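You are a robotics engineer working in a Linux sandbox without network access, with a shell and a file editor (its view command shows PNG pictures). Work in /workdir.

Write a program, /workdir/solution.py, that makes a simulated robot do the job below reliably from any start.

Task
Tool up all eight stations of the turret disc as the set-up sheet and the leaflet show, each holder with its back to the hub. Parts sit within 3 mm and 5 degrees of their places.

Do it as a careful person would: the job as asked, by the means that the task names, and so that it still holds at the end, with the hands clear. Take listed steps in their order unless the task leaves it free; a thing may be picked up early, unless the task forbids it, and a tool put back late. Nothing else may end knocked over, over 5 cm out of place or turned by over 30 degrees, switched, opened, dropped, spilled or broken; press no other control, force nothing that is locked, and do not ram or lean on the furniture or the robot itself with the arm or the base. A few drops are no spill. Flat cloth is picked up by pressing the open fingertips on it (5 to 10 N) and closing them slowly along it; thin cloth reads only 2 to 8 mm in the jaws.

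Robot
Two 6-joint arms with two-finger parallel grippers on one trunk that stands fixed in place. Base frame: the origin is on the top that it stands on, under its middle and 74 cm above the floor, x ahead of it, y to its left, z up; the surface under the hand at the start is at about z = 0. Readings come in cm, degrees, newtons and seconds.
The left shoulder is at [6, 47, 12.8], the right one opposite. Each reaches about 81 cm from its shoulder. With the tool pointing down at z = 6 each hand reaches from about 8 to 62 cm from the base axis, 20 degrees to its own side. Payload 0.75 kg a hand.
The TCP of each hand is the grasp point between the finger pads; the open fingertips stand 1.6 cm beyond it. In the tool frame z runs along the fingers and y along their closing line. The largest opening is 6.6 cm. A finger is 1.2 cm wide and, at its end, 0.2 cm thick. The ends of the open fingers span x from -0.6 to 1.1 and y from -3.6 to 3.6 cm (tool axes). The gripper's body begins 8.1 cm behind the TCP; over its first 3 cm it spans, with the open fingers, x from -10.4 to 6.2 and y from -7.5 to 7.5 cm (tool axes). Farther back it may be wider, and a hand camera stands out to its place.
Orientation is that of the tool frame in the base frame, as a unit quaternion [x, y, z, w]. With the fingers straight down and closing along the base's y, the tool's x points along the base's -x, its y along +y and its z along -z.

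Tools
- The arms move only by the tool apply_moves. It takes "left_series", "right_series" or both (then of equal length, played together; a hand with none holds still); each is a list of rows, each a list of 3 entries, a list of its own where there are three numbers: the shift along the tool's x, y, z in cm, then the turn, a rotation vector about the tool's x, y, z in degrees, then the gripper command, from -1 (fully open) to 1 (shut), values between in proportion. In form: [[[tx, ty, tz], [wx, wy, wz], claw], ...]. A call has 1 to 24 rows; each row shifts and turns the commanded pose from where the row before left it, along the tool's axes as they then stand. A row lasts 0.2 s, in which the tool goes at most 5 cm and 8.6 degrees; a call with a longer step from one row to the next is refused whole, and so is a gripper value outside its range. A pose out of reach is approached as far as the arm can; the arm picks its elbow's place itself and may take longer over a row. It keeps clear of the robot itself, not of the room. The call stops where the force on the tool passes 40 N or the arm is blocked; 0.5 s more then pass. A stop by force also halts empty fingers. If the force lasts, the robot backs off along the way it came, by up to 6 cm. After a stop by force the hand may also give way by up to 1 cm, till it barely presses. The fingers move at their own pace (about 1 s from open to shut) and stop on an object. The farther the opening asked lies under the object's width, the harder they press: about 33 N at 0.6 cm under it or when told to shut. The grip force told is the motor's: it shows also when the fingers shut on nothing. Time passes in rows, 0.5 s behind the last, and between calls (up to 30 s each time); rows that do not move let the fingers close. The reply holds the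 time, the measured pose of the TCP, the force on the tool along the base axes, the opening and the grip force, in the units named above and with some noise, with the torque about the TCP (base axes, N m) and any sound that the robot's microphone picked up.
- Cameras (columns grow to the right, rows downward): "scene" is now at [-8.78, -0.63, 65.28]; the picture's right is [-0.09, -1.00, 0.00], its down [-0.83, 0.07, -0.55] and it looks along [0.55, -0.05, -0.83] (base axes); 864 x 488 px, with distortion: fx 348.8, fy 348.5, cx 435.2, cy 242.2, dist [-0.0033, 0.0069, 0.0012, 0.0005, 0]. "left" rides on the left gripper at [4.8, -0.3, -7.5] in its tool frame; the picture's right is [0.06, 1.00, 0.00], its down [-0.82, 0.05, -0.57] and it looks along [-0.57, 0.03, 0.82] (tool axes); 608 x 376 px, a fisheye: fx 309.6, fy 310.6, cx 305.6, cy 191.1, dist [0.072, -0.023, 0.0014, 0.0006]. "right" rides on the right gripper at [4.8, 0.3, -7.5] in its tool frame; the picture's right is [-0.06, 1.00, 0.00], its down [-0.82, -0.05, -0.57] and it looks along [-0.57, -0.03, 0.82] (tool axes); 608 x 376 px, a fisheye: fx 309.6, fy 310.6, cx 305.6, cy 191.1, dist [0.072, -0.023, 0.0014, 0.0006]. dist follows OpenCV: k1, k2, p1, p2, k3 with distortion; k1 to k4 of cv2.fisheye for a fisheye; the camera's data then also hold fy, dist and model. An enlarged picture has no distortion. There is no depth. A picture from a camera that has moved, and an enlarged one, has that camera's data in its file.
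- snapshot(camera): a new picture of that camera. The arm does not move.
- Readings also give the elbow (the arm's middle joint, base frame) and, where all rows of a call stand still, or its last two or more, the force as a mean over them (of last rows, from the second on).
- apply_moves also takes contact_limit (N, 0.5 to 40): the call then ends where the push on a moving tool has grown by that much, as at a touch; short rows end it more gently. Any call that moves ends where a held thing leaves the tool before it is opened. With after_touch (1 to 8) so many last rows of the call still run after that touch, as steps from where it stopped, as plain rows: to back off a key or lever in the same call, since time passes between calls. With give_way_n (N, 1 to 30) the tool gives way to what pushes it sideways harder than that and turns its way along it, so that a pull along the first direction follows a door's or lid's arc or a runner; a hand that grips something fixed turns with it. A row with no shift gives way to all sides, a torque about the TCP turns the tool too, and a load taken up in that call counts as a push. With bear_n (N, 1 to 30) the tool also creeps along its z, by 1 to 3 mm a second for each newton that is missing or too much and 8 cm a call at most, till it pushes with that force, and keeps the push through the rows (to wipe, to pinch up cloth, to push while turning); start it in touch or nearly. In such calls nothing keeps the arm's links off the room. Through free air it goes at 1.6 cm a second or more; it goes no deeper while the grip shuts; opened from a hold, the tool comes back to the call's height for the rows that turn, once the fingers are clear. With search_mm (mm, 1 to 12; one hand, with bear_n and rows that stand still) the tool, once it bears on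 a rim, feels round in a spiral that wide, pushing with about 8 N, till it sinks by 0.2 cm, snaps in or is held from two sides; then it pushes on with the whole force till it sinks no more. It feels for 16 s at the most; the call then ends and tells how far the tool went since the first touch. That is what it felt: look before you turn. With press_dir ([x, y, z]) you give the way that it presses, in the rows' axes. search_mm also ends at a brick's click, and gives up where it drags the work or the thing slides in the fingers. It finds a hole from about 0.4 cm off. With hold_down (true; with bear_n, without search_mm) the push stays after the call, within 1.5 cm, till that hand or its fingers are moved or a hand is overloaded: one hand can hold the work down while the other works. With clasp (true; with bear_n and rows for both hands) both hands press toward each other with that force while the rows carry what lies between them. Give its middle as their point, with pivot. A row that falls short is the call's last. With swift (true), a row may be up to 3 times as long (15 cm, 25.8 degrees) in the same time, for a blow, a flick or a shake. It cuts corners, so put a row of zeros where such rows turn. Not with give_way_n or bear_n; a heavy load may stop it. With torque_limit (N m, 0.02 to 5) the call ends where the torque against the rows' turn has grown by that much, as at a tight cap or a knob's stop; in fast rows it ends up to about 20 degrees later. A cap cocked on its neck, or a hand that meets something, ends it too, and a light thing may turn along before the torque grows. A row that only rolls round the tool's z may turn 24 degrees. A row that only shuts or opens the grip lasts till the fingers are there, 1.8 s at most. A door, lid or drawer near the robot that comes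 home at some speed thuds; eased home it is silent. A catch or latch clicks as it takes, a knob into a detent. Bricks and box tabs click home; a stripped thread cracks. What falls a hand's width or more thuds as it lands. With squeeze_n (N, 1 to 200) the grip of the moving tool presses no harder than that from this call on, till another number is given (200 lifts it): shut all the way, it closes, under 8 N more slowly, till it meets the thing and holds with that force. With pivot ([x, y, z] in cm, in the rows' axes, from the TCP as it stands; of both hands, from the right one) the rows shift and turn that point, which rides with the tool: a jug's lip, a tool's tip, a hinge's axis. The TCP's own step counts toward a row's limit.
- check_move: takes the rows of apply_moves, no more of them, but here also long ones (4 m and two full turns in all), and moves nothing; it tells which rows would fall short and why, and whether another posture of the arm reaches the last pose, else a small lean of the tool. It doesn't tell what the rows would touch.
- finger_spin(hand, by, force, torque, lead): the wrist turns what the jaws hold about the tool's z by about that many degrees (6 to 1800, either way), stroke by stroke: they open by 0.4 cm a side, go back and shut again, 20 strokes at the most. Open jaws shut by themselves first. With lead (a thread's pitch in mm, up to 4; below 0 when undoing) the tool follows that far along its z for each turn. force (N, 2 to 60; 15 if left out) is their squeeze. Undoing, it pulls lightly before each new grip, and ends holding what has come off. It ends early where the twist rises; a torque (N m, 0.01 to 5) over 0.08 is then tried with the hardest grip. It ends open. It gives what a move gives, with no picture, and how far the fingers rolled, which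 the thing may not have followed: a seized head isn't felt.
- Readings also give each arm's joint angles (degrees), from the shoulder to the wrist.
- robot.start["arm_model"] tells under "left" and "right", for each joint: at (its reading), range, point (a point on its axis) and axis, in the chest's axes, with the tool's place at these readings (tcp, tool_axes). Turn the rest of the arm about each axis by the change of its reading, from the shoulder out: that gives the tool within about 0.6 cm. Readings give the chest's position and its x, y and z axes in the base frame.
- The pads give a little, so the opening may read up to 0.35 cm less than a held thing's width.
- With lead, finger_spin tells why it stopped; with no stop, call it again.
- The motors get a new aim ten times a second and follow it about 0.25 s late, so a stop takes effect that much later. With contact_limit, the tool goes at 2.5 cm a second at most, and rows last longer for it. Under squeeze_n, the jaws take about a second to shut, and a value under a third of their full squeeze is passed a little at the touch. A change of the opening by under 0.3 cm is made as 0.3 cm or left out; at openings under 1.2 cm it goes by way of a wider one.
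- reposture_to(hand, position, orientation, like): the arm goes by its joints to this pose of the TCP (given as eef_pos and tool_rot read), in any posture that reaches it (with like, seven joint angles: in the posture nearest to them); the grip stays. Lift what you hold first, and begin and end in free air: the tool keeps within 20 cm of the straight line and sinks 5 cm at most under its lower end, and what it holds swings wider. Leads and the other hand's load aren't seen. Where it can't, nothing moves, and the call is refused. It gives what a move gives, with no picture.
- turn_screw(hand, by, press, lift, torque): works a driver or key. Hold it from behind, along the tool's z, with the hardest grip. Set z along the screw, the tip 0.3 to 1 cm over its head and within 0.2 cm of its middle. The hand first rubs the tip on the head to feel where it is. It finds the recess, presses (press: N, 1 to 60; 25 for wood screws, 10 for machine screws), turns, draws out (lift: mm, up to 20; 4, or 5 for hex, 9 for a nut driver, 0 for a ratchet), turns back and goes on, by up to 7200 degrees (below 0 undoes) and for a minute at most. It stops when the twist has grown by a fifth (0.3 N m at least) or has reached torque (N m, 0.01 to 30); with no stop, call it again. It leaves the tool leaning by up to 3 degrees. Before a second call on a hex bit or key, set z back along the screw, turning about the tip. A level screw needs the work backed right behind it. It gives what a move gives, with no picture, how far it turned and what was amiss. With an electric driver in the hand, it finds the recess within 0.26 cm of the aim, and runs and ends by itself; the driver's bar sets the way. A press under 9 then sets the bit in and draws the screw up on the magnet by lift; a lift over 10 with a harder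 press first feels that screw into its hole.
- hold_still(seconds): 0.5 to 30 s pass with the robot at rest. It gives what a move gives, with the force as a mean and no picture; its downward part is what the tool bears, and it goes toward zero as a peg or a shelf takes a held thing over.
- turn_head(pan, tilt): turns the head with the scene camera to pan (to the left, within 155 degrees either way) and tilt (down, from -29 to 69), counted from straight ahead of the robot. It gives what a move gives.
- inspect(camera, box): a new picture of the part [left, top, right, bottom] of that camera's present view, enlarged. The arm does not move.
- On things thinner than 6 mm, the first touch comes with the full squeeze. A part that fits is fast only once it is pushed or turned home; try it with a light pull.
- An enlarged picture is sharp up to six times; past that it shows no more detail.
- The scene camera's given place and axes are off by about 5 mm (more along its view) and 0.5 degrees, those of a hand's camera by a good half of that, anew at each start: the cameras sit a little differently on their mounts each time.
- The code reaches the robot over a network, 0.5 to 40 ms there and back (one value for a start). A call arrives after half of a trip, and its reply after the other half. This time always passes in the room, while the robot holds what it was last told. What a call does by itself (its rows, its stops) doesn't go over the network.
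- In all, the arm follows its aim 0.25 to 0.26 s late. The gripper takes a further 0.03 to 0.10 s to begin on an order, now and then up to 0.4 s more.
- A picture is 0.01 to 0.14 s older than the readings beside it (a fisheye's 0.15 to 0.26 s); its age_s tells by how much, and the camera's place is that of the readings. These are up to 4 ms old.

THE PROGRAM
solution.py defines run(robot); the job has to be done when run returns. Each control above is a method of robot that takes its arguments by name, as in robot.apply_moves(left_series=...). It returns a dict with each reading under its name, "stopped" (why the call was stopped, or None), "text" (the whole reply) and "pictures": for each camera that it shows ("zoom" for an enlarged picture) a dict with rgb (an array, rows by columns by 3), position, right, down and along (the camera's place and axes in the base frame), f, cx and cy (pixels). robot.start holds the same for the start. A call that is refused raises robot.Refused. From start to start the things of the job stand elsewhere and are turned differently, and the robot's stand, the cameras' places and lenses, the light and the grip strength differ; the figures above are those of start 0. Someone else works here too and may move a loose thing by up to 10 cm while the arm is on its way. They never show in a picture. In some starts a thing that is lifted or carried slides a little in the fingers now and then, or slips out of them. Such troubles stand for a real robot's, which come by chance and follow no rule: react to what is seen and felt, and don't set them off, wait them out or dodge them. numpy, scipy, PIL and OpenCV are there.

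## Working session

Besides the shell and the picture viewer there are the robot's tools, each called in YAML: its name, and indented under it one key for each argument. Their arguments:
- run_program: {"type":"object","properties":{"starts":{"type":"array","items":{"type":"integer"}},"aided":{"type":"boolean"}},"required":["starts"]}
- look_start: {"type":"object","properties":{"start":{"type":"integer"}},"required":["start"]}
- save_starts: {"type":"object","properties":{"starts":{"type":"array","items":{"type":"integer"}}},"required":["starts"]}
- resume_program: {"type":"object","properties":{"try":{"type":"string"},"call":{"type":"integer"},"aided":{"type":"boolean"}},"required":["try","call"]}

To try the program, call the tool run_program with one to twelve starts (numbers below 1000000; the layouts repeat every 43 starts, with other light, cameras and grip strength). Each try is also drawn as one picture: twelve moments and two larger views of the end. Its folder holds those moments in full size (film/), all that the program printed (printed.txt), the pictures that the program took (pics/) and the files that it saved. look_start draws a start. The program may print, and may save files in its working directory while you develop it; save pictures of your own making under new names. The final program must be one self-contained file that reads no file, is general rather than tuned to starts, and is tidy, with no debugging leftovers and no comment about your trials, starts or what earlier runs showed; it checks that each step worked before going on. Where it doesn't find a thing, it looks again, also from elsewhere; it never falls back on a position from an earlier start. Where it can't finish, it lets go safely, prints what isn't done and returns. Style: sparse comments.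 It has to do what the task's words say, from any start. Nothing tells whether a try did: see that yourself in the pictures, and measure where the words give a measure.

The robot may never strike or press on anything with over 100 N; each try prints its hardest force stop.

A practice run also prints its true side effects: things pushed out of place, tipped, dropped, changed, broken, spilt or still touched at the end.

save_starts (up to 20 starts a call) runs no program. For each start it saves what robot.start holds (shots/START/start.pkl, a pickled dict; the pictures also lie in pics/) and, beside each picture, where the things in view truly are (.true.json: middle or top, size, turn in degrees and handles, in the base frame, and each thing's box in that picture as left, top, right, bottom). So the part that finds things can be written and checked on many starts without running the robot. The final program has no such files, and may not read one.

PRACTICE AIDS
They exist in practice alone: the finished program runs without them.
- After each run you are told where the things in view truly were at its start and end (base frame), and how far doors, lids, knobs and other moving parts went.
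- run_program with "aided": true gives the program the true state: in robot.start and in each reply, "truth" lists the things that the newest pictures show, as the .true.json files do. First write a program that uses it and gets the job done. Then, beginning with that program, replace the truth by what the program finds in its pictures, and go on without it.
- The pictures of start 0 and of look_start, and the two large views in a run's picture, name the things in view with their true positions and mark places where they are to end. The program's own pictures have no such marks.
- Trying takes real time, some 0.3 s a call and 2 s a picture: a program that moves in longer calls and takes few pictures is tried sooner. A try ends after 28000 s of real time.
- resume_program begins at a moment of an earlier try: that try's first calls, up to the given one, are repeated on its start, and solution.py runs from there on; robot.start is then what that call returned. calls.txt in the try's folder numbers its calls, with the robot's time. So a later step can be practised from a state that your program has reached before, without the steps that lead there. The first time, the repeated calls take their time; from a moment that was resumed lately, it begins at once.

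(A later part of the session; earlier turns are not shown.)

```bash
cd /workdir; cat src/a_geometry.py src/b_models.py
```

```text
"""Tools up the turret disc. Lengths are in cm and angles in radians, unless a name says degrees."""
import collections
import contextlib
import functools
import itertools

import cv2
import numpy as np
from scipy.optimize import least_squares
from scipy.spatial import ConvexHull, cKDTree
from scipy.spatial.transform import Rotation

rad, deg, norm = np.radians, np.degrees, np.linalg.norm
X, Y, Z = np.eye(3)


class Trouble(Exception):
    """A step did not go as planned."""


SETBACKS = (Trouble, ValueError, ArithmeticError, cv2.error)  # the last three: a fit or a picture that fails


# ---------------------------------------------------------------- poses

def pose(R=np.eye(3), p=(0, 0, 0)):
    R, p = np.asarray(R), np.asarray(p, float)
    T = np.zeros(np.broadcast_shapes(R.shape[:-2], p.shape[:-1]) + (4, 4))
    T[..., :3, :3], T[..., :3, 3], T[..., 3, 3] = R, p, 1
    return T


def shift(p):
    return pose(p=p)


def inv(T):
    R = T[..., :3, :3].swapaxes(-1, -2)
    return pose(R, -(R @ T[..., :3, 3:])[..., 0])


def move(T, P):
    P = np.asarray(P, float)
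    if P.ndim == 1:
        return T[..., :3, :3] @ P + T[..., :3, 3]
    return P @ T[..., :3, :3].swapaxes(-1, -2) + T[..., None, :3, 3]


def turn(axis, angle):
    angle = np.asarray(angle, float)
    i, j = (axis + 1) % 3, (axis + 2) % 3
    R = np.zeros(angle.shape + (3, 3))
    R[..., axis, axis] = 1
    R[..., i, i] = R[..., j, j] = np.cos(angle)
    R[..., j, i] = np.sin(angle)
    R[..., i, j] = -R[..., j, i]
    return R


rx, ry, rz = (functools.partial(turn, axis) for axis in range(3))


def twist(d):
    d = np.asarray(d, float)
    return pose(Rotation.from_rotvec(d[..., 3:]).as_matrix(), d[..., :3])


def untwist(T):
    return np.concatenate([T[..., :3, 3], Rotation.from_matrix(T[..., :3, :3]).as_rotvec()], -1)


def turned(T, point, axis, degrees):
    return [shift(point) @ twist([0, 0, 0, *rad(angle) * axis]) @ shift(-point) @ T for angle in degrees]


def flat(x, y, yaw):
    return pose(rz(yaw), [x, y, 0])


def yaw_of(T):
    return np.arctan2(T[1, 0], T[0, 0])


def unit(v):
    return v / (norm(v, axis=-1, keepdims=True) + 1e-12)


# ---------------------------------------------------------------- shapes

FAR = 3.0  # clearances are not told apart beyond this


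def polygon(radius, sides, z):
    a = (np.arange(sides) + 0.5) * 2 * np.pi / sides
    return np.c_[radius * np.cos(a), radius * np.sin(a), np.full(sides, z)]


def rectangle(x0, x1, y0, y1, z):
    return np.array([[x0, y0, z], [x1, y0, z], [x1, y1, z], [x0, y1, z]], float)


def along(a, b, step):
    n = max(2, round(norm(b - a) / step))
    return a + np.outer((np.arange(n) + 0.5) / n, b - a)


class Shape:
    """Convex solids, for clearance and occlusion, and the edges that a camera sees of them."""

    def __init__(self, step=0.25, skin_step=0.7):
        self.step, self.skin_step = step, skin_step
        self.hulls, self.cones, self.bores, self.marks = [], [], [], []
        self.skin = np.zeros((0, 3))

    def line(self, a, b):
        P = along(a, b, self.step)
        self.marks.append(np.c_[P, np.tile(unit(b - a), (len(P), 1)), P])

    def loop(self, P):
        for a, b in zip(P, np.roll(P, 1, 0)):
            self.line(a, b)

    def ring(self, centre, radius, axis=2, sunk=0.0):
        n = max(8, round(2 * np.pi * radius / self.step))
        a = 2 * np.pi * (np.arange(n)[:, None] + 0.5) / n
        u, v, w = np.roll(np.eye(3), -axis - 1, 0)
        P = centre + radius * (np.cos(a) * u + np.sin(a) * v)
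        self.marks.append(np.c_[P - sunk * w, np.cos(a) * v - np.sin(a) * u, P])

    def loft(self, *sections, edges=True):
        corners, ways = np.vstack(sections), np.vstack([np.eye(3), -np.eye(3)])
        planes = np.vstack([ConvexHull(corners).equations, np.c_[ways, -(corners @ ways.T).max(0)]])
        self.hulls.append(planes[np.unique(planes.round(4), axis=0, return_index=True)[1]])
        ends = [(a, b) for P in (sections[0], sections[-1]) for a, b in zip(P, np.roll(P, 1, 0))]
        sides = [(a, b) for P, Q in zip(sections, sections[1:]) for a, b in zip(P, Q)]
        long = [along(a, b, self.skin_step) for a, b in ends + sides if norm(b - a) > 1.2 * self.skin_step]
        self.skin = np.vstack([self.skin, *sections, *long])
        for a, b in (ends + sides) * edges:
            self.line(a, b)

    def box(self, x0, x1, y0, y1, z0, z1, edges=True):
        self.loft(rectangle(x0, x1, y0, y1, z0), rectangle(x0, x1, y0, y1, z1), edges=edges)

    def cone(self, r0, r1, z0, z1):
        self.loft(polygon(r0, 12, z0), polygon(r1, 12, z1), edges=False)
        self.cones.append((r0, r1, z0, z1))

    def drum(self, radius, z0, z1):
        self.cone(radius, radius, z0, z1)
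        self.ring(z0 * Z, radius)
        self.ring(z1 * Z, radius)

    def bore(self, centre, radius, depth):
        self.ring(centre, radius, sunk=0.1)
        self.ring(centre, radius, sunk=depth)
        self.bores.append((centre, radius, self.marks.pop()))

    def done(self):
        most = max(map(len, self.hulls))
        planes = np.stack([h[np.arange(most) % len(h)] for h in self.hulls], 1).astype(np.float32)
        self.normals, self.offsets = planes[..., :3], planes[..., 3:]
        low, high = self.skin.min(0), self.skin.max(0)
        self.mid, self.half = (low + high) / 2, (high - low) / 2
        self.radius = norm(self.skin - self.mid, axis=1).max()
        self.marks = np.vstack(self.marks) if self.marks else np.zeros((0, 9))
        return self

    def edges(self, eye):
        """Rows of: a point, its edge's direction, and the point to test for being hidden."""
        rows = [self.marks]
        for r0, r1, z0, z1 in self.cones:
            share = (r0 + (r1 - r0) * (eye[2] - z0) / (z1 - z0)) / max(np.hypot(*eye[:2]), 1e-6)
            for side in (-1, 1) * int(abs(share) < 1):
                out = rz(np.arctan2(eye[1], eye[0]) + side * np.arccos(share))[:, 0]
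                P = along(r0 * out + z0 * Z, r1 * out + z1 * Z, self.step)
                rows.append(np.c_[P, np.tile(unit(P[1] - P[0]), (len(P), 1)), P])
        for centre, radius, floor in self.bores:
            if eye[2] > centre[2]:
                through = eye + (floor[:, :3] - eye) * (eye[2] - centre[2]) / (eye[2] - floor[:, 2:3])
                rows.append(np.c_[floor[:, :6], through][norm(through - centre, axis=1) < radius - 0.08])
        return np.vstack(rows)

    def _over_planes(self, V):
        return (self.normals.reshape(-1, 3) @ V.T.astype(np.float32)).reshape(*self.normals.shape[:2], len(V))

    def distance(self, P, far=FAR):
        near = (np.abs(P - self.mid) < self.half + far).all(-1)
        d = np.full(near.shape, far, float)
        if near.any():
            d[near] = np.minimum((self._over_planes(P[near]) + self.offsets).max(0).min(0), far)
        return d

    def hides(self, eye, P, grow=-0.02):
        start = self._over_planes(eye[None]) + self.offsets - grow
        rate = self._over_planes(P - eye)
        t = -start / np.where(np.abs(rate) < 1e-9, 1e-9, rate)
        enter = np.where(rate <= -1e-9, t, 0).max(0).clip(0)
        leave = np.where(rate > -1e-9, t, 1).min(0).clip(None, 1)
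        return (enter < leave).any(0)


def clearance(a, poses, b, T):
    """How far shape a, at each of the poses, stays from shape b at T."""
    A = inv(T) @ poses
    gap = np.full(len(A), FAR)
    near = norm(np.maximum(np.abs(move(A, a.mid) - b.mid) - b.half, 0), axis=1) < a.radius + FAR
    for i in np.array_split(np.flatnonzero(near), near.sum() // 200 + 1) if near.any() else []:
        gap[i] = np.minimum(b.distance(move(A[i], a.skin)).min(1), a.distance(move(inv(A[i]), b.skin)).min(1))
    return gap


def apart(shape, A, B):
    """How far the shape's points move at the most between the two poses."""
    return norm(move(A, shape.skin) - move(B, shape.skin), axis=1).max()


class Thing:
    def __init__(self, shape, T):
        self.shape, self.T = shape, T

    def distance(self, P, far=FAR):
        return self.shape.distance(move(inv(self.T), P), far)


def block(*bounds):
    s = Shape(skin_step=3)
    s.box(*bounds, edges=False)
    return s.done()


# ---------------------------------------------------------------- the work place

DISC_TOP, HUB_TOP, RACK_TOP, STATION_RADIUS = 7.0, 7.86, 3.59, 9.41
TRIANGLE = np.array([[-1.58, 0, HUB_TOP + 0.02], [0.78, 1.18, HUB_TOP + 0.02], [0.78, -1.18, HUB_TOP + 0.02]])
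HOLDER_HOLES = [(x, y, 0.95) for x in (-7, 0, 7) for y in (-4, 5.5)]
TOOL_HOLES = [(-3.5, 9, 0.97), (-3.5, 3, 0.97), (3.5, 9, 1.17), (3.5, 3, 1.17)]
DRILL_HOLES = [(-3.5, -3, 0.75), (3.5, -3, 0.75), (3.5, -9, 1.15)]


def station(number):
    """A part's frame at that station, in the disc's frame, whose -x points to station 1."""
    R = rz(np.pi + (number - 1) * np.pi / 4)
    return pose(R, R[:, 0] * STATION_RADIUS + DISC_TOP * Z)


def disc_shape():
    s = Shape(0.6, 1.0)
    for apothem, z0, z1 in ((12.78, 2.95, DISC_TOP), (7.465, DISC_TOP, HUB_TOP)):
        s.loft(*(polygon(apothem / np.cos(np.pi / 8), 8, z) for z in (z0, z1)))
    s.box(-9.93, 9.93, -9.93, 9.93, 0, 1.0)
    s.box(-3, 3, -12.7, 12.7, 0, 2.95, edges=False)
    s.step = 0.4
    for k in range(8):
        s.ring(station(k)[:3, 3], 0.96)
        s.ring(station(k)[:3, 0] * 2.6 + 7.93 * Z, 0.45)
    return s.done()


def rack_shape(half_x, half_y, holes):
    s = Shape(0.6, 1.0)
    s.box(-half_x, half_x, -half_y, half_y, 0, RACK_TOP)
    s.step = 0.3
    for x, y, radius in holes:
        s.ring(np.array([x, y, RACK_TOP]), radius)
    return s.done()


def stand_shape():
    s = Shape(1.0, 2.0)
    foot, ridge = rectangle(-9.65, 9.65, -21, 21, 0), rectangle(-0.1, 0.1, -21, 21, 26.5)
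    s.loft(foot, ridge, edges=False)
    s.loop(np.array([foot[0], foot[3], ridge[3], ridge[0]]))
    return s.done()


def post_shape(*tiers):
    s = Shape(skin_step=2.5)
    for radius, z0, z1 in tiers:
        s.loft(polygon(radius, 8, z0), polygon(radius, 8, z1), edges=False)
    return s.done()


def add_fingers(s, gap, recess=0.0):
    sections = [(1.6, -0.58, 0.58, 0.22), (-1, -1.4, 1.4, 1.3), (-3.2, -2.1, 2.2, 2.2), (-5.3, -2.7, 3, 2.6),
                (-8.1, -2.3, 2.3, 2.9)]
    for side in (1, -1):
        s.loft(*(rectangle(x0, x1, side * (gap / 2 + recess * max(0, -z - 1)), side * (gap / 2 + t), z)
                 for z, x0, x1, t in sections), edges=False)
    return s


@functools.lru_cache(None)
def fingers_shape(gap):
    """The fingers as they hide things: behind the pads their inner faces draw back."""
    return add_fingers(Shape(skin_step=3), gap, 0.2).done()


@functools.lru_cache(None)
def _gripper_shape(gap):
    s = add_fingers(Shape(skin_step=0.9), gap)
    s.skin_step = 1.6
    for bounds in ((-3.6, 3.6, -7.9, 7.9, -11.6, -7.8), (2.5, 6.6, -1.6, 1.6, -9.9, -6.9),
                   (-11.4, -2, -2.9, 2.9, -15.4, -9.1), (-3.7, 3.7, -3.7, 3.7, -22, -11.3)):
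        s.box(*bounds, edges=False)
    return s.done()


def gripper_shape(gap):
    return _gripper_shape(round(gap * 5) / 5)


DISC = disc_shape()
HOLDER_RACK = rack_shape(10.5, 9.5, HOLDER_HOLES)
TOOL_RACK = rack_shape(6.5, 12, TOOL_HOLES)
STAND = stand_shape()
HEAD_POST = post_shape((6, 0, 3), (3.5, 3, 60))
ARM_BASE = post_shape((11.3, 0, 2), (7.2, 2, 16))
WALL = block(-40, 90, -10, 10, 0, 80)
LINK = block(-1, 31, -3.5, 3.5, -3.5, 3.5)


# ---------------------------------------------------------------- the parts
# A part's frame lies on its axis where it sits on its seat, with z up and x to its front.

def black_holder_shape():
    s = Shape()
    s.box(-1.78, 2.58, -1.78, 1.78, 0.02, 2.98)
    s.box(2.58, 5.22, -0.585, 0.585, 1.13, 2.32)
    s.loft(*(np.array([[4.45, 0, z], [5.05, 0.49, z], [5.83, 0, z], [5.05, -0.49, z]]) for z in (2.32, 2.66)))
    s.drum(0.8, -2.86, 0)
    for x in (-0.435, 1.374):
        s.ring(np.array([x, 0, 3.16]), 0.43)
    return s.done()


BORE_X, BORE_Z, BORE_DEPTH = 0.3, 3.6, 3.1
SET_SCREWS = np.array([[2.73, 0, 1.34], [2.73, 0, 2.63]])


def silver_holder_shape():
    s = Shape()
    s.box(-1.79, 2.59, -1.79, 1.79, 0.01, BORE_Z)
    s.drum(0.8, -2.86, 0)
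    s.ring(np.array([BORE_X, 0, BORE_Z]), 1.15)
    s.bore(np.array([BORE_X, 0, BORE_Z]), 1.03, BORE_DEPTH)
    for centre in SET_SCREWS:
        s.ring(centre, 0.35, axis=0)
    return s.done()


def stopper_shape():
    s = Shape()
    s.drum(1.5, 0.05, 1.65)
    s.ring(1.8 * Z, 1.3)
    s.drum(0.8, -2.86, 0.05)
    return s.done()


SLEEVE_TOP = 1.2


def sleeve_shape():
    s = Shape(0.2)
    s.drum(1.35, 0.02, SLEEVE_TOP)
    s.drum(0.99, -2.5, 0.02)
    s.ring(SLEEVE_TOP * Z, 0.74)
    s.ring(SLEEVE_TOP * Z, 0.626, sunk=0.13)
    return s.done()


def drill_shape(radius, depth, shank, flutes, length):
    """shank, flutes and length tell how far from the tail each of them ends."""
    s = Shape(0.12)
    s.cone(radius, radius, -depth, shank - depth)
    s.cone(0.95 * radius, 0.95 * radius, shank - depth, flutes - depth)
    s.cone(0.95 * radius, 0.02, flutes - depth, length - depth)
    for height, share in ((0.05, 0.98), (shank, 1), (flutes, 0.95)):
        s.ring((height - depth) * Z, share * radius)
    s.step = 0.3
    return s.done()


TABLE, BLUE, STEEL, RED, BRASS = range(5)
UPRIGHT, OVERTURNED, ON_SIDES = np.eye(3), rx(np.pi), [rx(np.pi / 2), rx(-np.pi / 2)]
Pinch = collections.namedtuple("Pinch", "centre axis width backs cost")
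Grasps = collections.namedtuple("Grasps", "grips widths costs")
WIDE, MEDIUM, NARROW = 1.7, 1.2, 0.9  # by how much the jaws open beyond the part
APPROACH, LIFT = 4.5, 4.6


class Kind:
    """A kind of part.

    rests: the ways in which it can lie on a level top. mouth: where it takes the next part.
    pinches: where the fingers may close on it, with the TCP short of that centre by one of the backs.
    """

    def __init__(self, name, shape, hue, weight, rests, pinches, is_round=True, is_drill=False, mouth=None):
        self.name, self.shape, self.hue, self.weight = name, shape, hue, weight
        self.pinches, self.mouth = pinches, mouth
        self.is_round, self.is_drill, self.depth = is_round, is_drill, -shape.skin[:, 2].min()
        self.shank = min(shape.cones, key=lambda cone: cone[2])[0]
        self.balance = shape.mid if is_round else np.array([0.5, 0, 1.3])
        self.least_score = 0.3 if is_drill else 0.38
        self.spins = pose(rz(rad(np.arange(0, 360, 15 if is_round else 360))))
        self.lookalikes = [pose()]
        self.rests = [self.set_down(rz(rad(yaw)) @ R) for R in rests
                      for yaw in range(0, 360, 360 if is_round and abs(R[2, 2]) > 0.99 else 10)]

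    def set_down(self, R):
        """The pose in that attitude with the middle over the origin and the lowest point level with it."""
        return pose(R, -np.array([*(R @ self.shape.mid)[:2], (self.shape.skin @ R[2]).min()]))

    def is_by_shank(self, width):
        return not self.is_round and 1.3 < width < 1.9

    def stroke(self, grips):
        """How far behind each grip the hand is clear of the part."""
        P = move(inv(grips), self.shape.skin)
        return np.maximum(APPROACH, 2.3 - np.where(np.abs(P[..., 0]) < 1.5, P[..., 2], 0).min(-1))

    def backed(self, grips):
        """The step back from each grip by its stroke."""
        return shift(-self.stroke(grips)[..., None] * Z)

    def grasps(self):
        """The tool's poses in the part's frame."""
        found = []
        for centre, axis, width, backs, cost in self.pinches:
            first = -Z if abs(axis[2]) < 0.5 else X
            angles = rad(np.arange(0, 360 if not self.is_round else 1 if axis[2] else 181, 15))
            for back, y in itertools.product(backs, (axis, -axis)):
                z = np.outer(np.cos(angles), first) + np.outer(np.sin(angles), np.cross(axis, first))
                grips = pose(np.stack([np.cross(y, z), 0 * z + y, z], -1), centre - back * z)
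                for spare, room in ((0.3, 0.03), (NARROW, 0.22), (WIDE, 0.22)):
                    grips = grips[clearance(gripper_shape(width + spare), grips, self.shape, pose()) > room]
                found += [(grip, width, cost + 0.8 * (back - backs[0])) for grip in grips]
        return Grasps(*map(np.array, zip(*found)))


def drill(name, radius, depth, shank, flutes, length, hue, weight):
    heights = np.arange(depth + 1.9 if radius < 1 else 5.8, flutes - 0.3, 1.1)
    pinches = [Pinch((h - depth) * Z, X, 2 * radius, (0.3, 1.15), 0.15 * (h - 6)) for h in heights]
    pinches += [Pinch((h - depth) * Z, X, 2 * radius, (0.3, 1.15), 0.5) for h in (1.3, 3.5)]
    shape = drill_shape(radius, depth, shank, flutes, length)
    return Kind(name, shape, hue, weight, [UPRIGHT, ry(np.pi / 2)], pinches, is_drill=True)


SHANK = [Pinch(-1.75 * Z, rz(rad(a))[:, 0], 1.6, (0.4, 0.9), 4) for a in (0, 20, 45, 70, 90, 110, 135, 160)]
BLACK = Kind("black holder", black_holder_shape(), STEEL, 4.3,
             [UPRIGHT, OVERTURNED, *ON_SIDES, ry(rad(42)), ry(-np.pi / 2)],
             [Pinch((0.3, 0, 1.55), Y, 3.56, (0.5, 1.3, 2.1), 0), Pinch((2, 0, 1.55), Z, 3.05, (0.5, 1.2), 0.5),
              Pinch((-1.45, 0, 1.55), Z, 3.05, (0.8, 1.4), 1.5), Pinch((0.4, 0, 1.55), Z, 3.05, (2.75,), 2),
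              Pinch((3.8, 0, 1.72), Y, 1.17, (0.4, 0.9), 1.2), Pinch((3.7, 0, 1.72), Z, 1.19, (0.7, 1.1), 1.5),
              Pinch((0.4, 0, 1.2), X, 4.36, (2.5,), 2), Pinch((0.4, 0, 0.2), X, 4.36, (0.8, 1.5), 2), *SHANK],
             is_round=False)
SILVER = Kind("silver holder", silver_holder_shape(), STEEL, 4.0,
              [UPRIGHT, OVERTURNED, *ON_SIDES, ry(np.pi / 2), ry(-np.pi / 2)],
              [Pinch((0.3, 0, 1.7), Y, 3.58, (0.5, 1.3, 2.1), 0), Pinch((0.45, 0, 2), X, 4.48, (0.6, 1.2, 2), 0.6),
               Pinch((2, 0, 1.8), Z, 3.6, (0.5, 1.2), 0.5), *SHANK],
              is_round=False, mouth=shift([BORE_X, 0, BORE_Z]))
BLACK.lookalikes += [pose(OVERTURNED, 3.1 * Z)]
SILVER.lookalikes += [flat(0.8, 0, np.pi), pose(OVERTURNED, BORE_Z * Z)]
STOPPER = Kind("red stopper", stopper_shape(), RED, 0.5, [UPRIGHT, OVERTURNED, ry(rad(86))],
               [Pinch(1.05 * Z, X, 3.0, (0.45, 0.75, 1.1), 0), Pinch(-1.75 * Z, X, 1.6, (0.4, 0.9), 0.8),
                Pinch(-0.53 * Z, Z, 4.66, (0.5, 0.9, 1.3), 3)])
SLEEVE = Kind("brass sleeve", sleeve_shape(), BRASS, 0.9, [UPRIGHT, OVERTURNED, ry(rad(84))],
              [Pinch(0.75 * Z, X, 2.7, (0.6, 0.95, 1.2), 0), Pinch(-1.5 * Z, X, 1.98, (0.4, 0.9), 0.5),
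               Pinch(-0.65 * Z, Z, 3.7, (0.5, 0.9, 1.2), 3)],
              mouth=shift(SLEEVE_TOP * Z))
GOLD_DRILL = drill("gold drill", 0.6, 4.2, 4.85, 7.35, 7.8, BRASS, 0.7)
REAMER = drill("reamer", 0.6, 4.2, 6.55, 11.42, 11.5, STEEL, 1.0)
BLACK_DRILL = drill("black drill", 1.0, 3.0, 4.0, 9.85, 10.5, STEEL, 2.4)

# The set-up sheet's stations, in the order of the leaflet's steps.
STEPS = [(BLACK, (1, 4, 6)), (SILVER, (2, 5, 8)), (STOPPER, (3, 7)), (SLEEVE, (2, 8)),
         (GOLD_DRILL, (2,)), (REAMER, (8,)), (BLACK_DRILL, (5,))]


class Part(Thing):
    """T is None while its place is unknown; arm is set while it is held, and station once it is seated."""

    def __init__(self, kind, T=None):
        super().__init__(kind.shape, T)
        self.kind, self.arm, self.station, self.stowed = kind, None, None, False
        self.last_seen, self.losses = np.zeros(3), 0

    def lose(self):
        """Forgets its place. Lost again and again without having been in a hand, it may never have been there."""
        self.losses += 1
        self.last_seen, self.T = self.centre * (self.losses % 2), None

    @property
    def centre(self):
        return move(self.T, self.shape.mid)
```

```bash
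cd /workdir; cat src/c_arm.py src/d_vision.py
```

```text
# ---------------------------------------------------------------- the arms

UPPER_ARM, FOREARM, HAND = np.array([5.955, 0, 30.0]), 30.0, 19.97
MAX_GAP = 6.6
TABLE_GIVE = 0.2  # the fingertips may come this much nearer to the table than to other things
TOOL_IN_WRIST = ry(np.pi / 2)


def chain(q):
    """The elbow, the wrist, the forearm's axes and the tool's pose, from the shoulder."""
    upper = rz(q[..., 0]) @ ry(q[..., 1])
    elbow = upper @ UPPER_ARM
    fore = upper @ ry(q[..., 2] - np.pi / 2)
    wrist = elbow + FOREARM * fore[..., 0]
    R = fore @ rx(q[..., 3]) @ ry(q[..., 4]) @ rx(q[..., 5]) @ TOOL_IN_WRIST
    return elbow, wrist, fore, pose(R, wrist + HAND * R[..., 2])


def joints_for(T, longest=np.inf):
    """The inverse of chain, with the elbow up and the wrist bent; NaN where out of reach."""
    w = T[..., :3, 3] - HAND * T[..., :3, 2]
    waist, r, z = np.arctan2(w[..., 1], w[..., 0]), np.hypot(w[..., 0], w[..., 1]), w[..., 2]
    upper, d = norm(UPPER_ARM), np.minimum(np.hypot(r, z), longest)
    with np.errstate(invalid="ignore"):
        rise = np.arctan2(z, r) + np.arccos((upper ** 2 + d ** 2 - FOREARM ** 2) / (2 * upper * d))
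    shoulder = np.arctan2(UPPER_ARM[2], UPPER_ARM[0]) - rise
    pitch = -np.arctan2(z - upper * np.sin(rise), r - upper * np.cos(rise))
    M = (rz(waist) @ ry(pitch)).swapaxes(-1, -2) @ T[..., :3, :3] @ TOOL_IN_WRIST.T
    return np.stack([waist, shoulder, pitch - shoulder + np.pi / 2, np.arctan2(M[..., 1, 0], -M[..., 2, 0]),
                     np.arccos(M[..., 0, 0].clip(-1, 1)), np.arctan2(M[..., 0, 1], M[..., 0, 2])], -1)


def gravity(q, at_elbow=9.4, at_wrist=3.9, at_hand=8.8, reach=9):
    """The torque on each joint, in N m, of these weights in N: by default, roughly the arm's own."""
    elbow, wrist, fore, T = chain(q)
    upper = (at_elbow + at_wrist + at_hand) * elbow
    hand = at_hand * reach * T[..., :3, 2]
    lower = (at_wrist + at_hand) * (wrist - elbow) + hand
    moments = np.stack([0 * hand, upper + lower, lower, hand, hand, 0 * hand], -2)
    axes = np.stack([fore[..., 1]] * 3 + [fore[..., 0]] + [(fore @ rx(q[..., 3]))[..., 1]] * 2, -2)
    return (moments[..., 0] * axes[..., 1] - moments[..., 1] * axes[..., 0]) / 100


def camera_pose(picture):
    R = np.column_stack([picture["right"], picture["down"], picture["along"]])
    return pose(Rotation.from_matrix(R).as_matrix(), picture["position"])


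def segment_distance(P, a, b):
    d, P = (b - a)[:, None], P - a[:, None]
    t = ((P * d).sum(-1) / (d * d).sum(-1)).clip(0, 1)
    return norm(P - t[..., None] * d, axis=-1).min(1)


class Lag:
    """Learns how far each joint stays behind its command: by sag, by friction against its last way, by a burden."""

    def __init__(self):
        self.weights = rad([[0, 0, 0.17, 0, 0], [0, -0.15, 0.33, 0.055, -0.24], [0, -0.12, 0.33, 0.03, -0.22],
                            [0, -0.35, 0.17, 0, -1.05], [0, -0.2, 0.2, 0, -0.8], [0, 0, 0.14, 0, 0]])
        self.cov = np.tile(np.diag(rad([0.3, 0.08, 0.1, 0.03, 0.04]) ** 2), (6, 1, 1))
        self.rest, self.rest_at = np.zeros(6), np.zeros(6)

    @staticmethod
    def terms(q, way, burden):
        own = gravity(q)
        return np.stack([np.ones_like(own), own, way, way * np.abs(own), gravity(q, 0, 0, burden, HAND)], -1)

    def local(self, q):
        """What the model left unexplained at the last stop; it holds only nearby."""
        return self.rest * np.exp(-np.abs(q - self.rest_at).sum(-1, keepdims=True) / 0.4)

    def __call__(self, q, way, burden):
        return (self.terms(q, way, burden) * self.weights).sum(-1) + self.local(q)

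    def learn(self, q, way, burden, lag, travel):
        expected = self(q, way, burden)
        self.cov[:, 0, 0] += rad(0.02) ** 2 + rad(0.1) ** 2 * min(travel, 1)
        for j, terms in enumerate(self.terms(q, way, burden)):
            miss = lag[j] - terms @ self.weights[j]
            spread = self.cov[j] @ terms
            total = terms @ spread + rad(0.12) ** 2 + miss ** 2 / 9
            self.weights[j] += spread * miss / total
            self.cov[j] -= np.outer(spread, spread) / total
        modelled = self(q, way, burden) - self.local(q)
        self.rest, self.rest_at = (0.2 * expected + 0.8 * lag - modelled).clip(-rad(0.5), rad(0.5)), q


class Arm:
    # The error model: joint offsets, joint flex under load, the base's shift, the camera's shift and turn.
    ERROR_SPREAD = np.r_[rad([5] * 6), rad([0.01, 0.3, 0.5, 1, 1, 0.01]), [0.7] * 3, [0.35] * 3, rad([0.4] * 3)]

    def __init__(self, robot, name):
        self.robot, self.name, self.side = robot, name, 1 if name == "left" else -1
        self.shoulder = robot.start["chest position"] + np.array(robot.start["arm_model"][name]["point"][1])
        self.limits = rad([[-76.7, 62] if self.side > 0 else [-62, 76.7], [-80, 66], [24, 163],
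                           [-165, 165], [14, 118], [-168, 168]])
        self.error, self.lag, self.way = np.zeros(21), Lag(), np.zeros(6)
        self.load, self.grip, self.width, self.in_doubt = None, None, None, False
        self.claw, self.failed = -1.0, []
        self.read(robot.start)
        self.aim = self.nominal(self.q)
        self.lens = {key: value for key, value in robot.start["pictures"][name].items() if key != "rgb"}
        self.size = np.array(robot.start["pictures"][name]["rgb"].shape[1::-1])
        self.mount = inv(self.aim) @ camera_pose(self.lens)

    def read(self, reply):
        R = Rotation.from_quat(reply[self.name + "_tool_rot"]).as_matrix()
        self.q = joints_for(pose(R, reply[self.name + "_eef_pos"] - self.shoulder), norm(UPPER_ARM) + FOREARM - 1e-6)
        self.gap, self.angles = reply[self.name + "_finger_gap"], list(reply[self.name + "_joint angles"])
        dbg.force(self, reply)

    def nominal(self, q):
        return shift(self.shoulder) @ chain(q)[3]

    def tool(self, q=None, error=None):
        """Where the tool truly is at these joint readings."""
        q, e = self.q if q is None else q, self.error if error is None else error
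        return shift(e[12:15]) @ self.nominal(q + e[:6] + e[6:12] * gravity(q))

    def camera(self, q=None, error=None):
        return self.tool(q, error) @ twist((self.error if error is None else error)[15:]) @ self.mount

    def solve(self, T, slack=0.0):
        """The joint readings that truly put the tool at T; NaN where it can't get there."""
        q = joints_for(shift(-self.shoulder - self.error[12:15]) @ T) - self.error[:6]
        q = q - self.error[6:12] * gravity(q)
        q = (q + np.pi) % (2 * np.pi) - np.pi
        within = q.clip(*self.limits.T)
        return np.where((np.abs(q - within) <= slack).all(-1, keepdims=True), within, np.nan)

    def bodies(self, q=None, gap=None):
        """The gripper and the two links, as things."""
        q = self.q if q is None else q
        elbow, _, fore, _ = chain(q)
        upper = np.column_stack([unit(elbow), fore[:, 1], np.cross(unit(elbow), fore[:, 1])])
        return [Thing(gripper_shape(self.gap if gap is None else gap), self.tool(q)),
                Thing(LINK, pose(upper, self.shoulder)), Thing(LINK, pose(fore, self.shoulder + elbow))]

    def clearance(self, q, things, gap, load=None):
        """The room left at each posture: to the things, the table and the arm itself. load: (shape, its grip)."""
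        T, hand = self.tool(q), gripper_shape(gap)
        elbow, wrist, _, nominal = chain(q)
        room = np.full(len(q), FAR)
        for shape, poses in [(hand, T)] + ([(load[0], T @ inv(load[1]))] if load else []):
            room = np.minimum(room, (poses[:, 2, :3] @ shape.skin.T).min(1) + poses[:, 2, 3] + TABLE_GIVE)
            for thing in things:
                room = np.minimum(room, clearance(shape, poses, thing.shape, thing.T))
        t = np.linspace(0, 1, 7)[:, None]
        links = self.shoulder + np.concatenate([(elbow[:, None] * t)[:, 4:], (elbow + 0)[:, None] * (1 - t)
                                                + wrist[:, None] * t], 1)
        for thing in things:
            if move(thing.T, thing.shape.mid)[2] + thing.shape.radius > 12:
                room = np.minimum(room, thing.distance(links, FAR + 4).min(1) - 4)
        P = move(nominal, hand.skin[hand.skin[:, 2] > -15.5][::2])
        own = np.min([np.maximum(np.hypot(P[..., 0], P[..., 1]) - 10.7, P[..., 2] + 5.3).min(1),
                      segment_distance(P, 0 * elbow, elbow) - 6,
                      segment_distance(P, elbow, wrist + 0.15 * (elbow - wrist)) - 3], 0)
        return np.where(own > 0, room, np.minimum(room, own))

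    def rows(self, aims):
        steps = untwist(inv(np.concatenate([self.aim[None], aims[:-1]])) @ aims)
        return [[d[:3].tolist(), deg(d[3:]).tolist(), self.claw] for d in steps]

    def allowed(self, path):
        """Asks the robot whether it can follow this path."""
        path = self.paced([self.q, *path], 3.5)
        path = path[np.linspace(0, len(path) - 1, min(24, len(path))).astype(int)]
        try:
            reply = self.robot.check_move(**{self.name + "_series": self.rows(self.nominal(path))})
        except self.robot.Refused:
            return True
        dbg.when("fall short" in reply["text"], "   check_move:", reply["text"][:150])
        return "fall short" not in reply["text"]

    def paced(self, path, speed):
        """One posture a row along the path, at up to that many cm a row, easing in and out."""
        path = np.array(path)
        dense = np.vstack([path[:1]] + [np.linspace(a, b, int(np.abs(b - a).max() / 0.03) + 2)[1:]
                                        for a, b in zip(path, path[1:])])
        T = self.nominal(dense)
        d = untwist(inv(T[:-1]) @ T[1:])
        done = np.r_[0, np.cumsum(np.maximum(norm(d[:, :3], axis=1) / speed, norm(d[:, 3:], axis=1) / rad(7)) + 1e-9)]
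        count = int(done[-1] + min(done[-1], 2.3)) + 1
        ease = np.minimum(np.minimum(np.arange(count), np.arange(count)[::-1]) * 0.35 + 0.25, 1)
        at = np.cumsum(ease) / ease.sum() * done[-1]
        return np.stack([np.interp(at, done, joint) for joint in dense.T], 1)

    def send(self, aims):
        for first in range(0, len(aims), 24):
            batch = aims[first:first + 24]
            try:
                reply = self.robot.apply_moves(**{self.name + "_series": self.rows(batch)})
            except self.robot.Refused as refusal:
                raise Trouble(f"a move of the {self.name} arm was refused: {refusal}") from refusal
            self.read(reply)
            self.aim = batch[-1]
            short = [key for key in reply if "out of reach" in key]
            if reply["stopped"] or short:
                dbg("   STOP", self.name, deg(self.q).round(1), reply["text"][:900])
                self.aim, self.way = self.nominal(self.q), np.zeros(6)
                raise Trouble(f"the {self.name} arm stopped: {reply['stopped'] or reply[short[0]]}")

    def follow(self, path, speed=3.5, free=True, lift=0.0):
        """Goes through these postures, commanding beyond each by the lag that is to be expected.

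        free: nothing is touched on the way. lift: the tool is to pull up with so many newtons besides.
        """
        start, path = self.q, self.paced([self.q, *path], speed)
        ways, turned = [], start
        for q in path:
            moved = np.abs(q - turned) > rad([0.04, 0.04, 0.04, 0.1, 0.1, 0.15])
            self.way, turned = np.where(moved, np.sign(q - turned), self.way), np.where(moved, q, turned)
            ways.append(self.way)
        burden = lift + (self.load.kind.weight if self.load else 0)
        commands = path + self.lag(path, np.array(ways), burden)
        aims = [self.aim]
        for T in self.nominal(commands):
            d = untwist(inv(aims[-1]) @ T)
            parts = int(max(norm(d[:3]) / 4.9, norm(d[3:]) / rad(8.5))) + 1
            aims += [aims[-1] @ twist(d * k / parts) for k in range(1, parts + 1)]
        self.send(np.array(aims[1:] + aims[-1:]))
        dbg.data("follow", self.name, start, path[-1], commands[-1], self.way, self.q, self.force, free, burden, dbg.n)
        if free:
            self.lag.learn(self.q, self.way, burden, commands[-1] - self.q, np.abs(self.q - start).sum())

    def line(self, *poses, speed=1.0, free=True, lift=0.0):
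        """Moves the tool straight from each of the poses to the next."""
        dense = []
        for A, B in zip((self.tool(), *poses), poses):
            d = untwist(inv(A) @ B)
            dense += list(A @ twist(np.linspace(0, 1, int(norm(d[:3])) + 2)[1:, None] * d))
        q = self.solve(np.array(dense), slack=rad(0.8))
        if np.isnan(q[-1, 0]) or np.abs(q[-1] - self.q).max() > 1.5:
            dbg("   no line", self.name, deg(self.q).round(1), deg(joints_for(shift(-self.shoulder) @ B)).round(1), d)
            raise Trouble(f"the {self.name} arm can't go on in a straight line")
        self.follow(q[~np.isnan(q[:, 0])], speed, free, lift)

    def glide(self, T, away, steps, point=np.zeros(3)):
        """Nears T in short steps, each of which corrects the last. Returns by how much the point misses its place."""
        for step in steps:
            self.line(shift(step * away) @ T)
            miss = move(self.tool(), point) - move(T, point) - step * away
            dbg("   glide", step, miss, deg(untwist(self.tool() @ inv(T))[3:]))
            if step < steps[0] and norm(miss) > (1.0 if self.load else 0.5):
                raise Trouble(f"something is in the way of the {self.name} hand")
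        return miss

    def slide(self, T, way, mouth):
        """Slides the load up or down its hole to T; where it sticks, with a push and a wobble. Returns the way left."""
        tip = move(inv(self.grip), -self.load.kind.depth * Z)
        push, left = 0, (T - self.tool())[:3, 3] @ way
        for _ in range(16):
            inside = mouth[2] - move(self.tool(), tip)[2] > 0.4
            if left < 0.1 or push > (16 if inside and left > 0.4 else 8):
                break
            poses = [shift(-max(left - (0.3 if push else 0.7), 0) * way) @ T]
            if push and inside and left > 0.4:
                weak = unit(T[:3, 1] * [1, 1, 0])
                poses = (turned(poses[0], mouth, weak, (1 + push / 4, -1 - push / 4))
                         + turned(poses[0], mouth, np.cross(weak, Z), (push / 8, -push / 8)) + poses)
            self.line(*poses, speed=0.35 if push else 1.0, free=False, lift=push * way[2])
            left, before = (T - self.tool())[:3, 3] @ way, left
            dbg("   slide", push, len(poses), (self.tool() - T)[:3, 3], deg(untwist(self.tool() @ inv(T))[3:]), self.force[:3])
            push = push + 4 if before - left < 0.2 else push if before - left < 0.5 else max(push - 4, 0)
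        return left

    def relax(self):
        self.way = np.zeros(6)
        self.follow([self.q], free=False)

    def jaws(self, gap):
        self.claw = float(np.clip(1 - 2 * gap / MAX_GAP, -1, 1))
        self.send(self.aim[None])

    def sync(self):
        """Commands the present pose outright, so that the rows count from a known pose. A straight elbow is bent."""
        self.way, bend = np.zeros(6), max(rad(27) - self.q[2], 0)
        T = self.nominal(self.q + self.lag(self.q, self.way, 0) + bend * np.array([0, -0.5, 1, 0, -0.5, 0]))
        like = (self.angles + deg(bend) * np.array([0, -0.5, 0, 1, 0, -0.5, 0])).tolist()
        try:
            self.read(self.robot.reposture_to(hand=self.name, position=T[:3, 3].tolist(), like=like,
                                              orientation=Rotation.from_matrix(T[:3, :3]).as_quat().tolist()))
        except self.robot.Refused:
            dbg("   sync refused")
            return
        self.aim = T

    def look(self, target, radius):
        """An enlarged picture of the ball of that radius round the target."""
        p = move(inv(self.camera()), target)
        angle, k = np.arctan2(np.hypot(*p[:2]), p[2]), self.lens["dist"]
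        bent = angle * (1 + sum(k[i] * angle ** (2 * i + 2) for i in range(4)))
        centre = self.lens["f"] * bent * unit(p[:2]) + [self.lens["cx"], self.lens["cy"]]
        centre = centre.clip(20, self.size - 20)
        half = np.minimum(self.lens["f"] * np.arctan(radius / norm(p)), np.minimum(centre, self.size - centre))
        box = np.r_[centre - half, centre + half].astype(int).tolist()
        try:
            return View(self.robot.inspect(camera=self.name, box=box)["pictures"]["zoom"], self, norm(p))
        except self.robot.Refused as refusal:
            raise Trouble(f"a picture of the {self.name} camera was refused: {refusal}") from refusal


# ---------------------------------------------------------------- pictures

class View:
    """A hand camera's undistorted picture, with the place it was taken from."""

    def __init__(self, picture, arm, distance):
        self.rgb, self.f, self.centre = picture["rgb"], picture["f"], np.array([picture["cx"], picture["cy"]])
        self.size = np.array(self.rgb.shape[1::-1])
        self.arm, self.q, self.gap, self.others = arm, arm.q, arm.gap, []
        self.grain = max(1, self.f / distance / 15)  # tolerances in pixels grow by this in close views
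        self.place()
        dbg.view(self, picture)

    def place(self):
        self.T = self.arm.camera(self.q)
        self.own = self.arm.bodies(self.q, self.gap)
        self.own[0] = Thing(fingers_shape(round(self.gap * 10) / 10), self.own[0].T)

    def log(self):
        return cv2.GaussianBlur(4000 * np.log(self.rgb + np.float32(25)), (0, 0), 0.8).astype(np.uint16)

    def edge_maps(self):
        """For eight directions, at a smaller size: how surely an edge across that direction lies nearby."""
        k = 0.5 / self.grain
        small = cv2.resize(self.log.astype(np.float32) / 100, None, fx=k, fy=k, interpolation=cv2.INTER_AREA)
        gx, gy = cv2.Sobel(small, -1, 1, 0) / 8, cv2.Sobel(small, -1, 0, 1) / 8
        xx, xy, yy = (gx * gx).mean(2), (gx * gy).mean(2), (gy * gy).mean(2)
        size, angle = np.sqrt(xx + yy), np.arctan2(2 * xy, xx - yy)
        strength = size ** 2 / (size ** 2 + 1.5 ** 2)
        maps = [strength * np.cos(angle - k * np.pi / 4).clip(0) ** 2 for k in range(8)]
        return np.array([255 * cv2.GaussianBlur(cv2.dilate(m, np.ones((3, 3))), (0, 0), 1) for m in maps], np.uint8)

    def tones(self):
        """Each pixel's redness, blueness and brightness."""
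        r, g, b = np.log(cv2.GaussianBlur(self.rgb.astype(np.float32), (0, 0), 1) + 6).transpose(2, 0, 1)
        return np.dstack([r - g, b - g, (r + g + b) / 3])

    def hues(self):
        red, blue, light = (self.tones() - self.arm.table_tone).transpose(2, 0, 1)
        cool = blue - red / 2
        tests = {RED: (red > 0.3) & (red > -1.2 * blue), BRASS: blue < -0.22,
                 BLUE: (cool > 0.35) & (light > -1), STEEL: (cool > 0.06) | (light < -1.5)}
        return np.select(list(tests.values()), list(tests), TABLE).astype(np.uint8)

    def pixels(self, P):
        return P[..., :2] / np.maximum(P[..., 2:], 0.5) * self.f + self.centre

    def project(self, P):
        return self.pixels(move(inv(self.T), P))

    def visible(self, P, things=()):
        u, eye = self.project(P), self.T[:3, 3]
        seen = ((u > 3) & (u < self.size - 4)).all(1)
        if not seen.any():
            return seen
        mid = P[seen].mean(0)
        ray, spread = mid - eye, norm(P[seen] - mid, axis=1).max()
        for thing, grow in [(t, 0.2) for t in self.own + self.others] + [(t, -0.02) for t in things]:
            c = move(thing.T, thing.shape.mid) - eye
            if norm(c - np.clip(c @ ray / (ray @ ray), 0, 1) * ray) < thing.shape.radius + spread + 0.3:
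                back = inv(thing.T)
                seen[seen] = ~thing.shape.hides(move(back, eye), move(back, P[seen]), grow)
        return seen

    def edges(self, shape, T, things=()):
        """The shape's visible edge points, their pixels and their normals in the picture."""
        eye = move(inv(T), self.T[:3, 3])
        rows = shape.edges(eye)
        rows = rows[~shape.hides(eye, rows[:, 6:])]
        rows = rows[self.visible(move(T, rows[:, :3]), things)]
        u = self.project(move(T, rows[:, :3]))
        t = unit(self.project(move(T, rows[:, :3] + 0.01 * rows[:, 3:6])) - u)
        n = np.c_[-t[:, 1], t[:, 0]]
        if len(u) > 1:
            # Two edges that nearly coincide would both claim the same line in the picture: the nearer one stays.
            away = norm(rows[:, :3] - eye, axis=1)
            spacing = self.f * shape.step / away.mean()
            i, j = cKDTree(u).query_pairs(0.6 * spacing + 3, output_type="ndarray").T
            double = ((np.abs((t[i] * t[j]).sum(1)) > 0.95) & (np.abs(((u[i] - u[j]) * n[i]).sum(1)) < 2 + self.grain)
                      & (norm(rows[i, :3] - rows[j, :3], axis=1) > 2.5 * shape.step))
            single = np.ones(len(u), bool)
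            single[np.where(away[i] > away[j], i, j)[double]] = False
            rows, u, n = rows[single], u[single], n[single]
        return rows[:, :3], u, n

    def sample(self, image, P):
        u = self.project(P).round().astype(int).clip(0, self.size - 1)
        return image[u[..., 1], u[..., 0]]

    def scan(self, shape, T, offsets, things=(), most=160):
        """The summed edge evidence for the shape at T and each offset, and the number of points behind it."""
        P, _, n = self.edges(shape, T, things)
        count = len(P)
        if count < 8:
            return np.zeros(len(offsets)), 0
        keep = np.linspace(0, count - 1, min(count, most)).astype(int)
        maps, back = self.edge_maps, inv(self.T)
        layer = np.round(np.arctan2(n[keep, 1], n[keep, 0]) * 8 / np.pi).astype(int) % 8
        P = move(back @ T, P[keep]).T.astype(np.float32)[:, None]
        x, y, z = P + (back[:3, :3] @ offsets.T).astype(np.float32)[..., None]
        f, cx, cy = np.float32(np.r_[self.f, self.centre + 0.5] * 0.5 / self.grain)
        scale = f / np.maximum(z, 0.5)
        col = (x * scale + cx).astype(np.int32).clip(0, maps.shape[2] - 1)
        row = (y * scale + cy).astype(np.int32).clip(0, maps.shape[1] - 1)
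        return maps[layer, row, col].mean(1) * count / 255, count

    def probe(self, u, n, reach):
        """The offset of the likeliest edge along each normal, and its weight."""
        steps = np.arange(-reach - 2, reach + 3)
        t = np.c_[n[:, 1], -n[:, 0]]
        profile = 0
        for k in (-1.5, 0, 1.5):
            at = ((u + k * t)[:, None] + n[:, None] * steps[:, None]).astype(np.float32)
            profile = profile + cv2.remap(self.log, at, None, cv2.INTER_LINEAR, borderMode=cv2.BORDER_REPLICATE) / 300
        slope = norm(profile[:, 2:] - profile[:, :-2], axis=2) / 2
        a, b, c = slope[:, :-2], slope[:, 1:-1], slope[:, 2:]
        weight = np.where((b > a) & (b >= c) & (b > 1), b / (b + 3), 0)
        best = np.arange(len(u)), (weight * np.exp(-0.5 * (steps[2:-2] / (0.6 * reach)) ** 2)).argmax(1)
        between = 0.5 * (a - c)[best] / np.minimum((a - 2 * b + c)[best], -1e-6)
        return steps[2:-2][best[1]] + between * (weight[best] > 0), weight[best]


class Fit:
    """A shape's pose refined on the edges in the views.

    It starts from T, which is trusted to within the spread: three shifts and three turns in the frame.
    """

    def __init__(self, views, shape, T, spread, things=(), frame=None, reaches=(12, 8, 5, 3)):
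        frame = shift(move(T, shape.mid)) if frame is None else frame
        base, prior, d = inv(frame) @ T, np.diag(1 / np.square(spread)), np.zeros(6)
        self.T, self.score, self.count, self.worth, self.information = T, 0.0, 0, 0.0, 0 * prior
        for reach in reaches:
            found = []
            for view in views:
                P, u, n = view.edges(shape, frame @ twist(d) @ base, things)
                if len(P) >= 8:
                    slack = view.grain ** 0.6
                    offset, weight = view.probe(u, n, round(reach * slack))
                    found.append((view, move(base, P), n / slack, ((u * n).sum(1) + offset) / slack, weight))
            if not found:
                return
            for step in range(3):
                scale, terms, D = max(0.7, reach / (2.5 + step)), [], twist(d)
                for view, P, n, goal, weight in found:
                    A, P = inv(view.T) @ frame, P @ D[:3, :3].T
                    C = move(A, P + d[:3])
                    slope = np.c_[n, -(n * C[:, :2]).sum(1) / C[:, 2]] / C[:, 2:] * view.f @ A[:3, :3]
                    terms.append(np.c_[slope, np.cross(P, slope), goal - (view.pixels(C) * n).sum(1), weight])
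                terms = np.vstack(terms)
                J, miss, weight = terms[:, :6], terms[:, 6], terms[:, 7]
                w = 0.25 * weight / (1 + (miss / scale) ** 2) ** 2 / max(1, scale) ** 2
                self.information = J.T @ (J * w[:, None])
                d = d + np.linalg.solve(self.information + prior, J.T @ (w * miss) - prior @ d)
        self.T, self.count = frame @ twist(d) @ base, len(miss)
        self.score = float((weight * np.exp(-0.5 * (miss / 1.2) ** 2)).mean())
        self.worth = self.count * shape.step * (self.score - 0.2)


def grid(span_x, span_y, step):
    x, y = (step * np.arange(-round(span / step), round(span / step) + 1) for span in (span_x, span_y))
    return np.array([[a, b, 0] for a in x for b in y])


def search(views, shape, poses, offsets, things=(), chance=0.3):
    """Each pose at its best offset, the best first, with its evidence beyond what chance would give."""
    found = []
    for T in poses:
        total = np.zeros(len(offsets))
        for view in views:
            evidence, count = view.scan(shape, T, offsets, things)
            total += evidence - chance * count
        found.append((total.max() * shape.step, shift(offsets[total.argmax()]) @ T))
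    return sorted(found, key=lambda item: -item[0])


def refit(view, shape, T, guesses, offsets, spread, things, frame=None):
    """The best fit from T, the guesses and the offsets; the farther from T, the better it has to be."""
    def merit(fit):
        return fit.worth * (1 - 0.2 * min(1, apart(shape, fit.T, T) / 0.45) ** 2)

    fits = [Fit([view], shape, T, np.divide(spread, 5), things, frame, (7, 5, 3))]
    fits += [Fit([view], shape, start, spread, things, frame)
             for _, start in [(0, T)] + search([view], shape, guesses, offsets, things)[:5]]
    return max(fits, key=merit)
```

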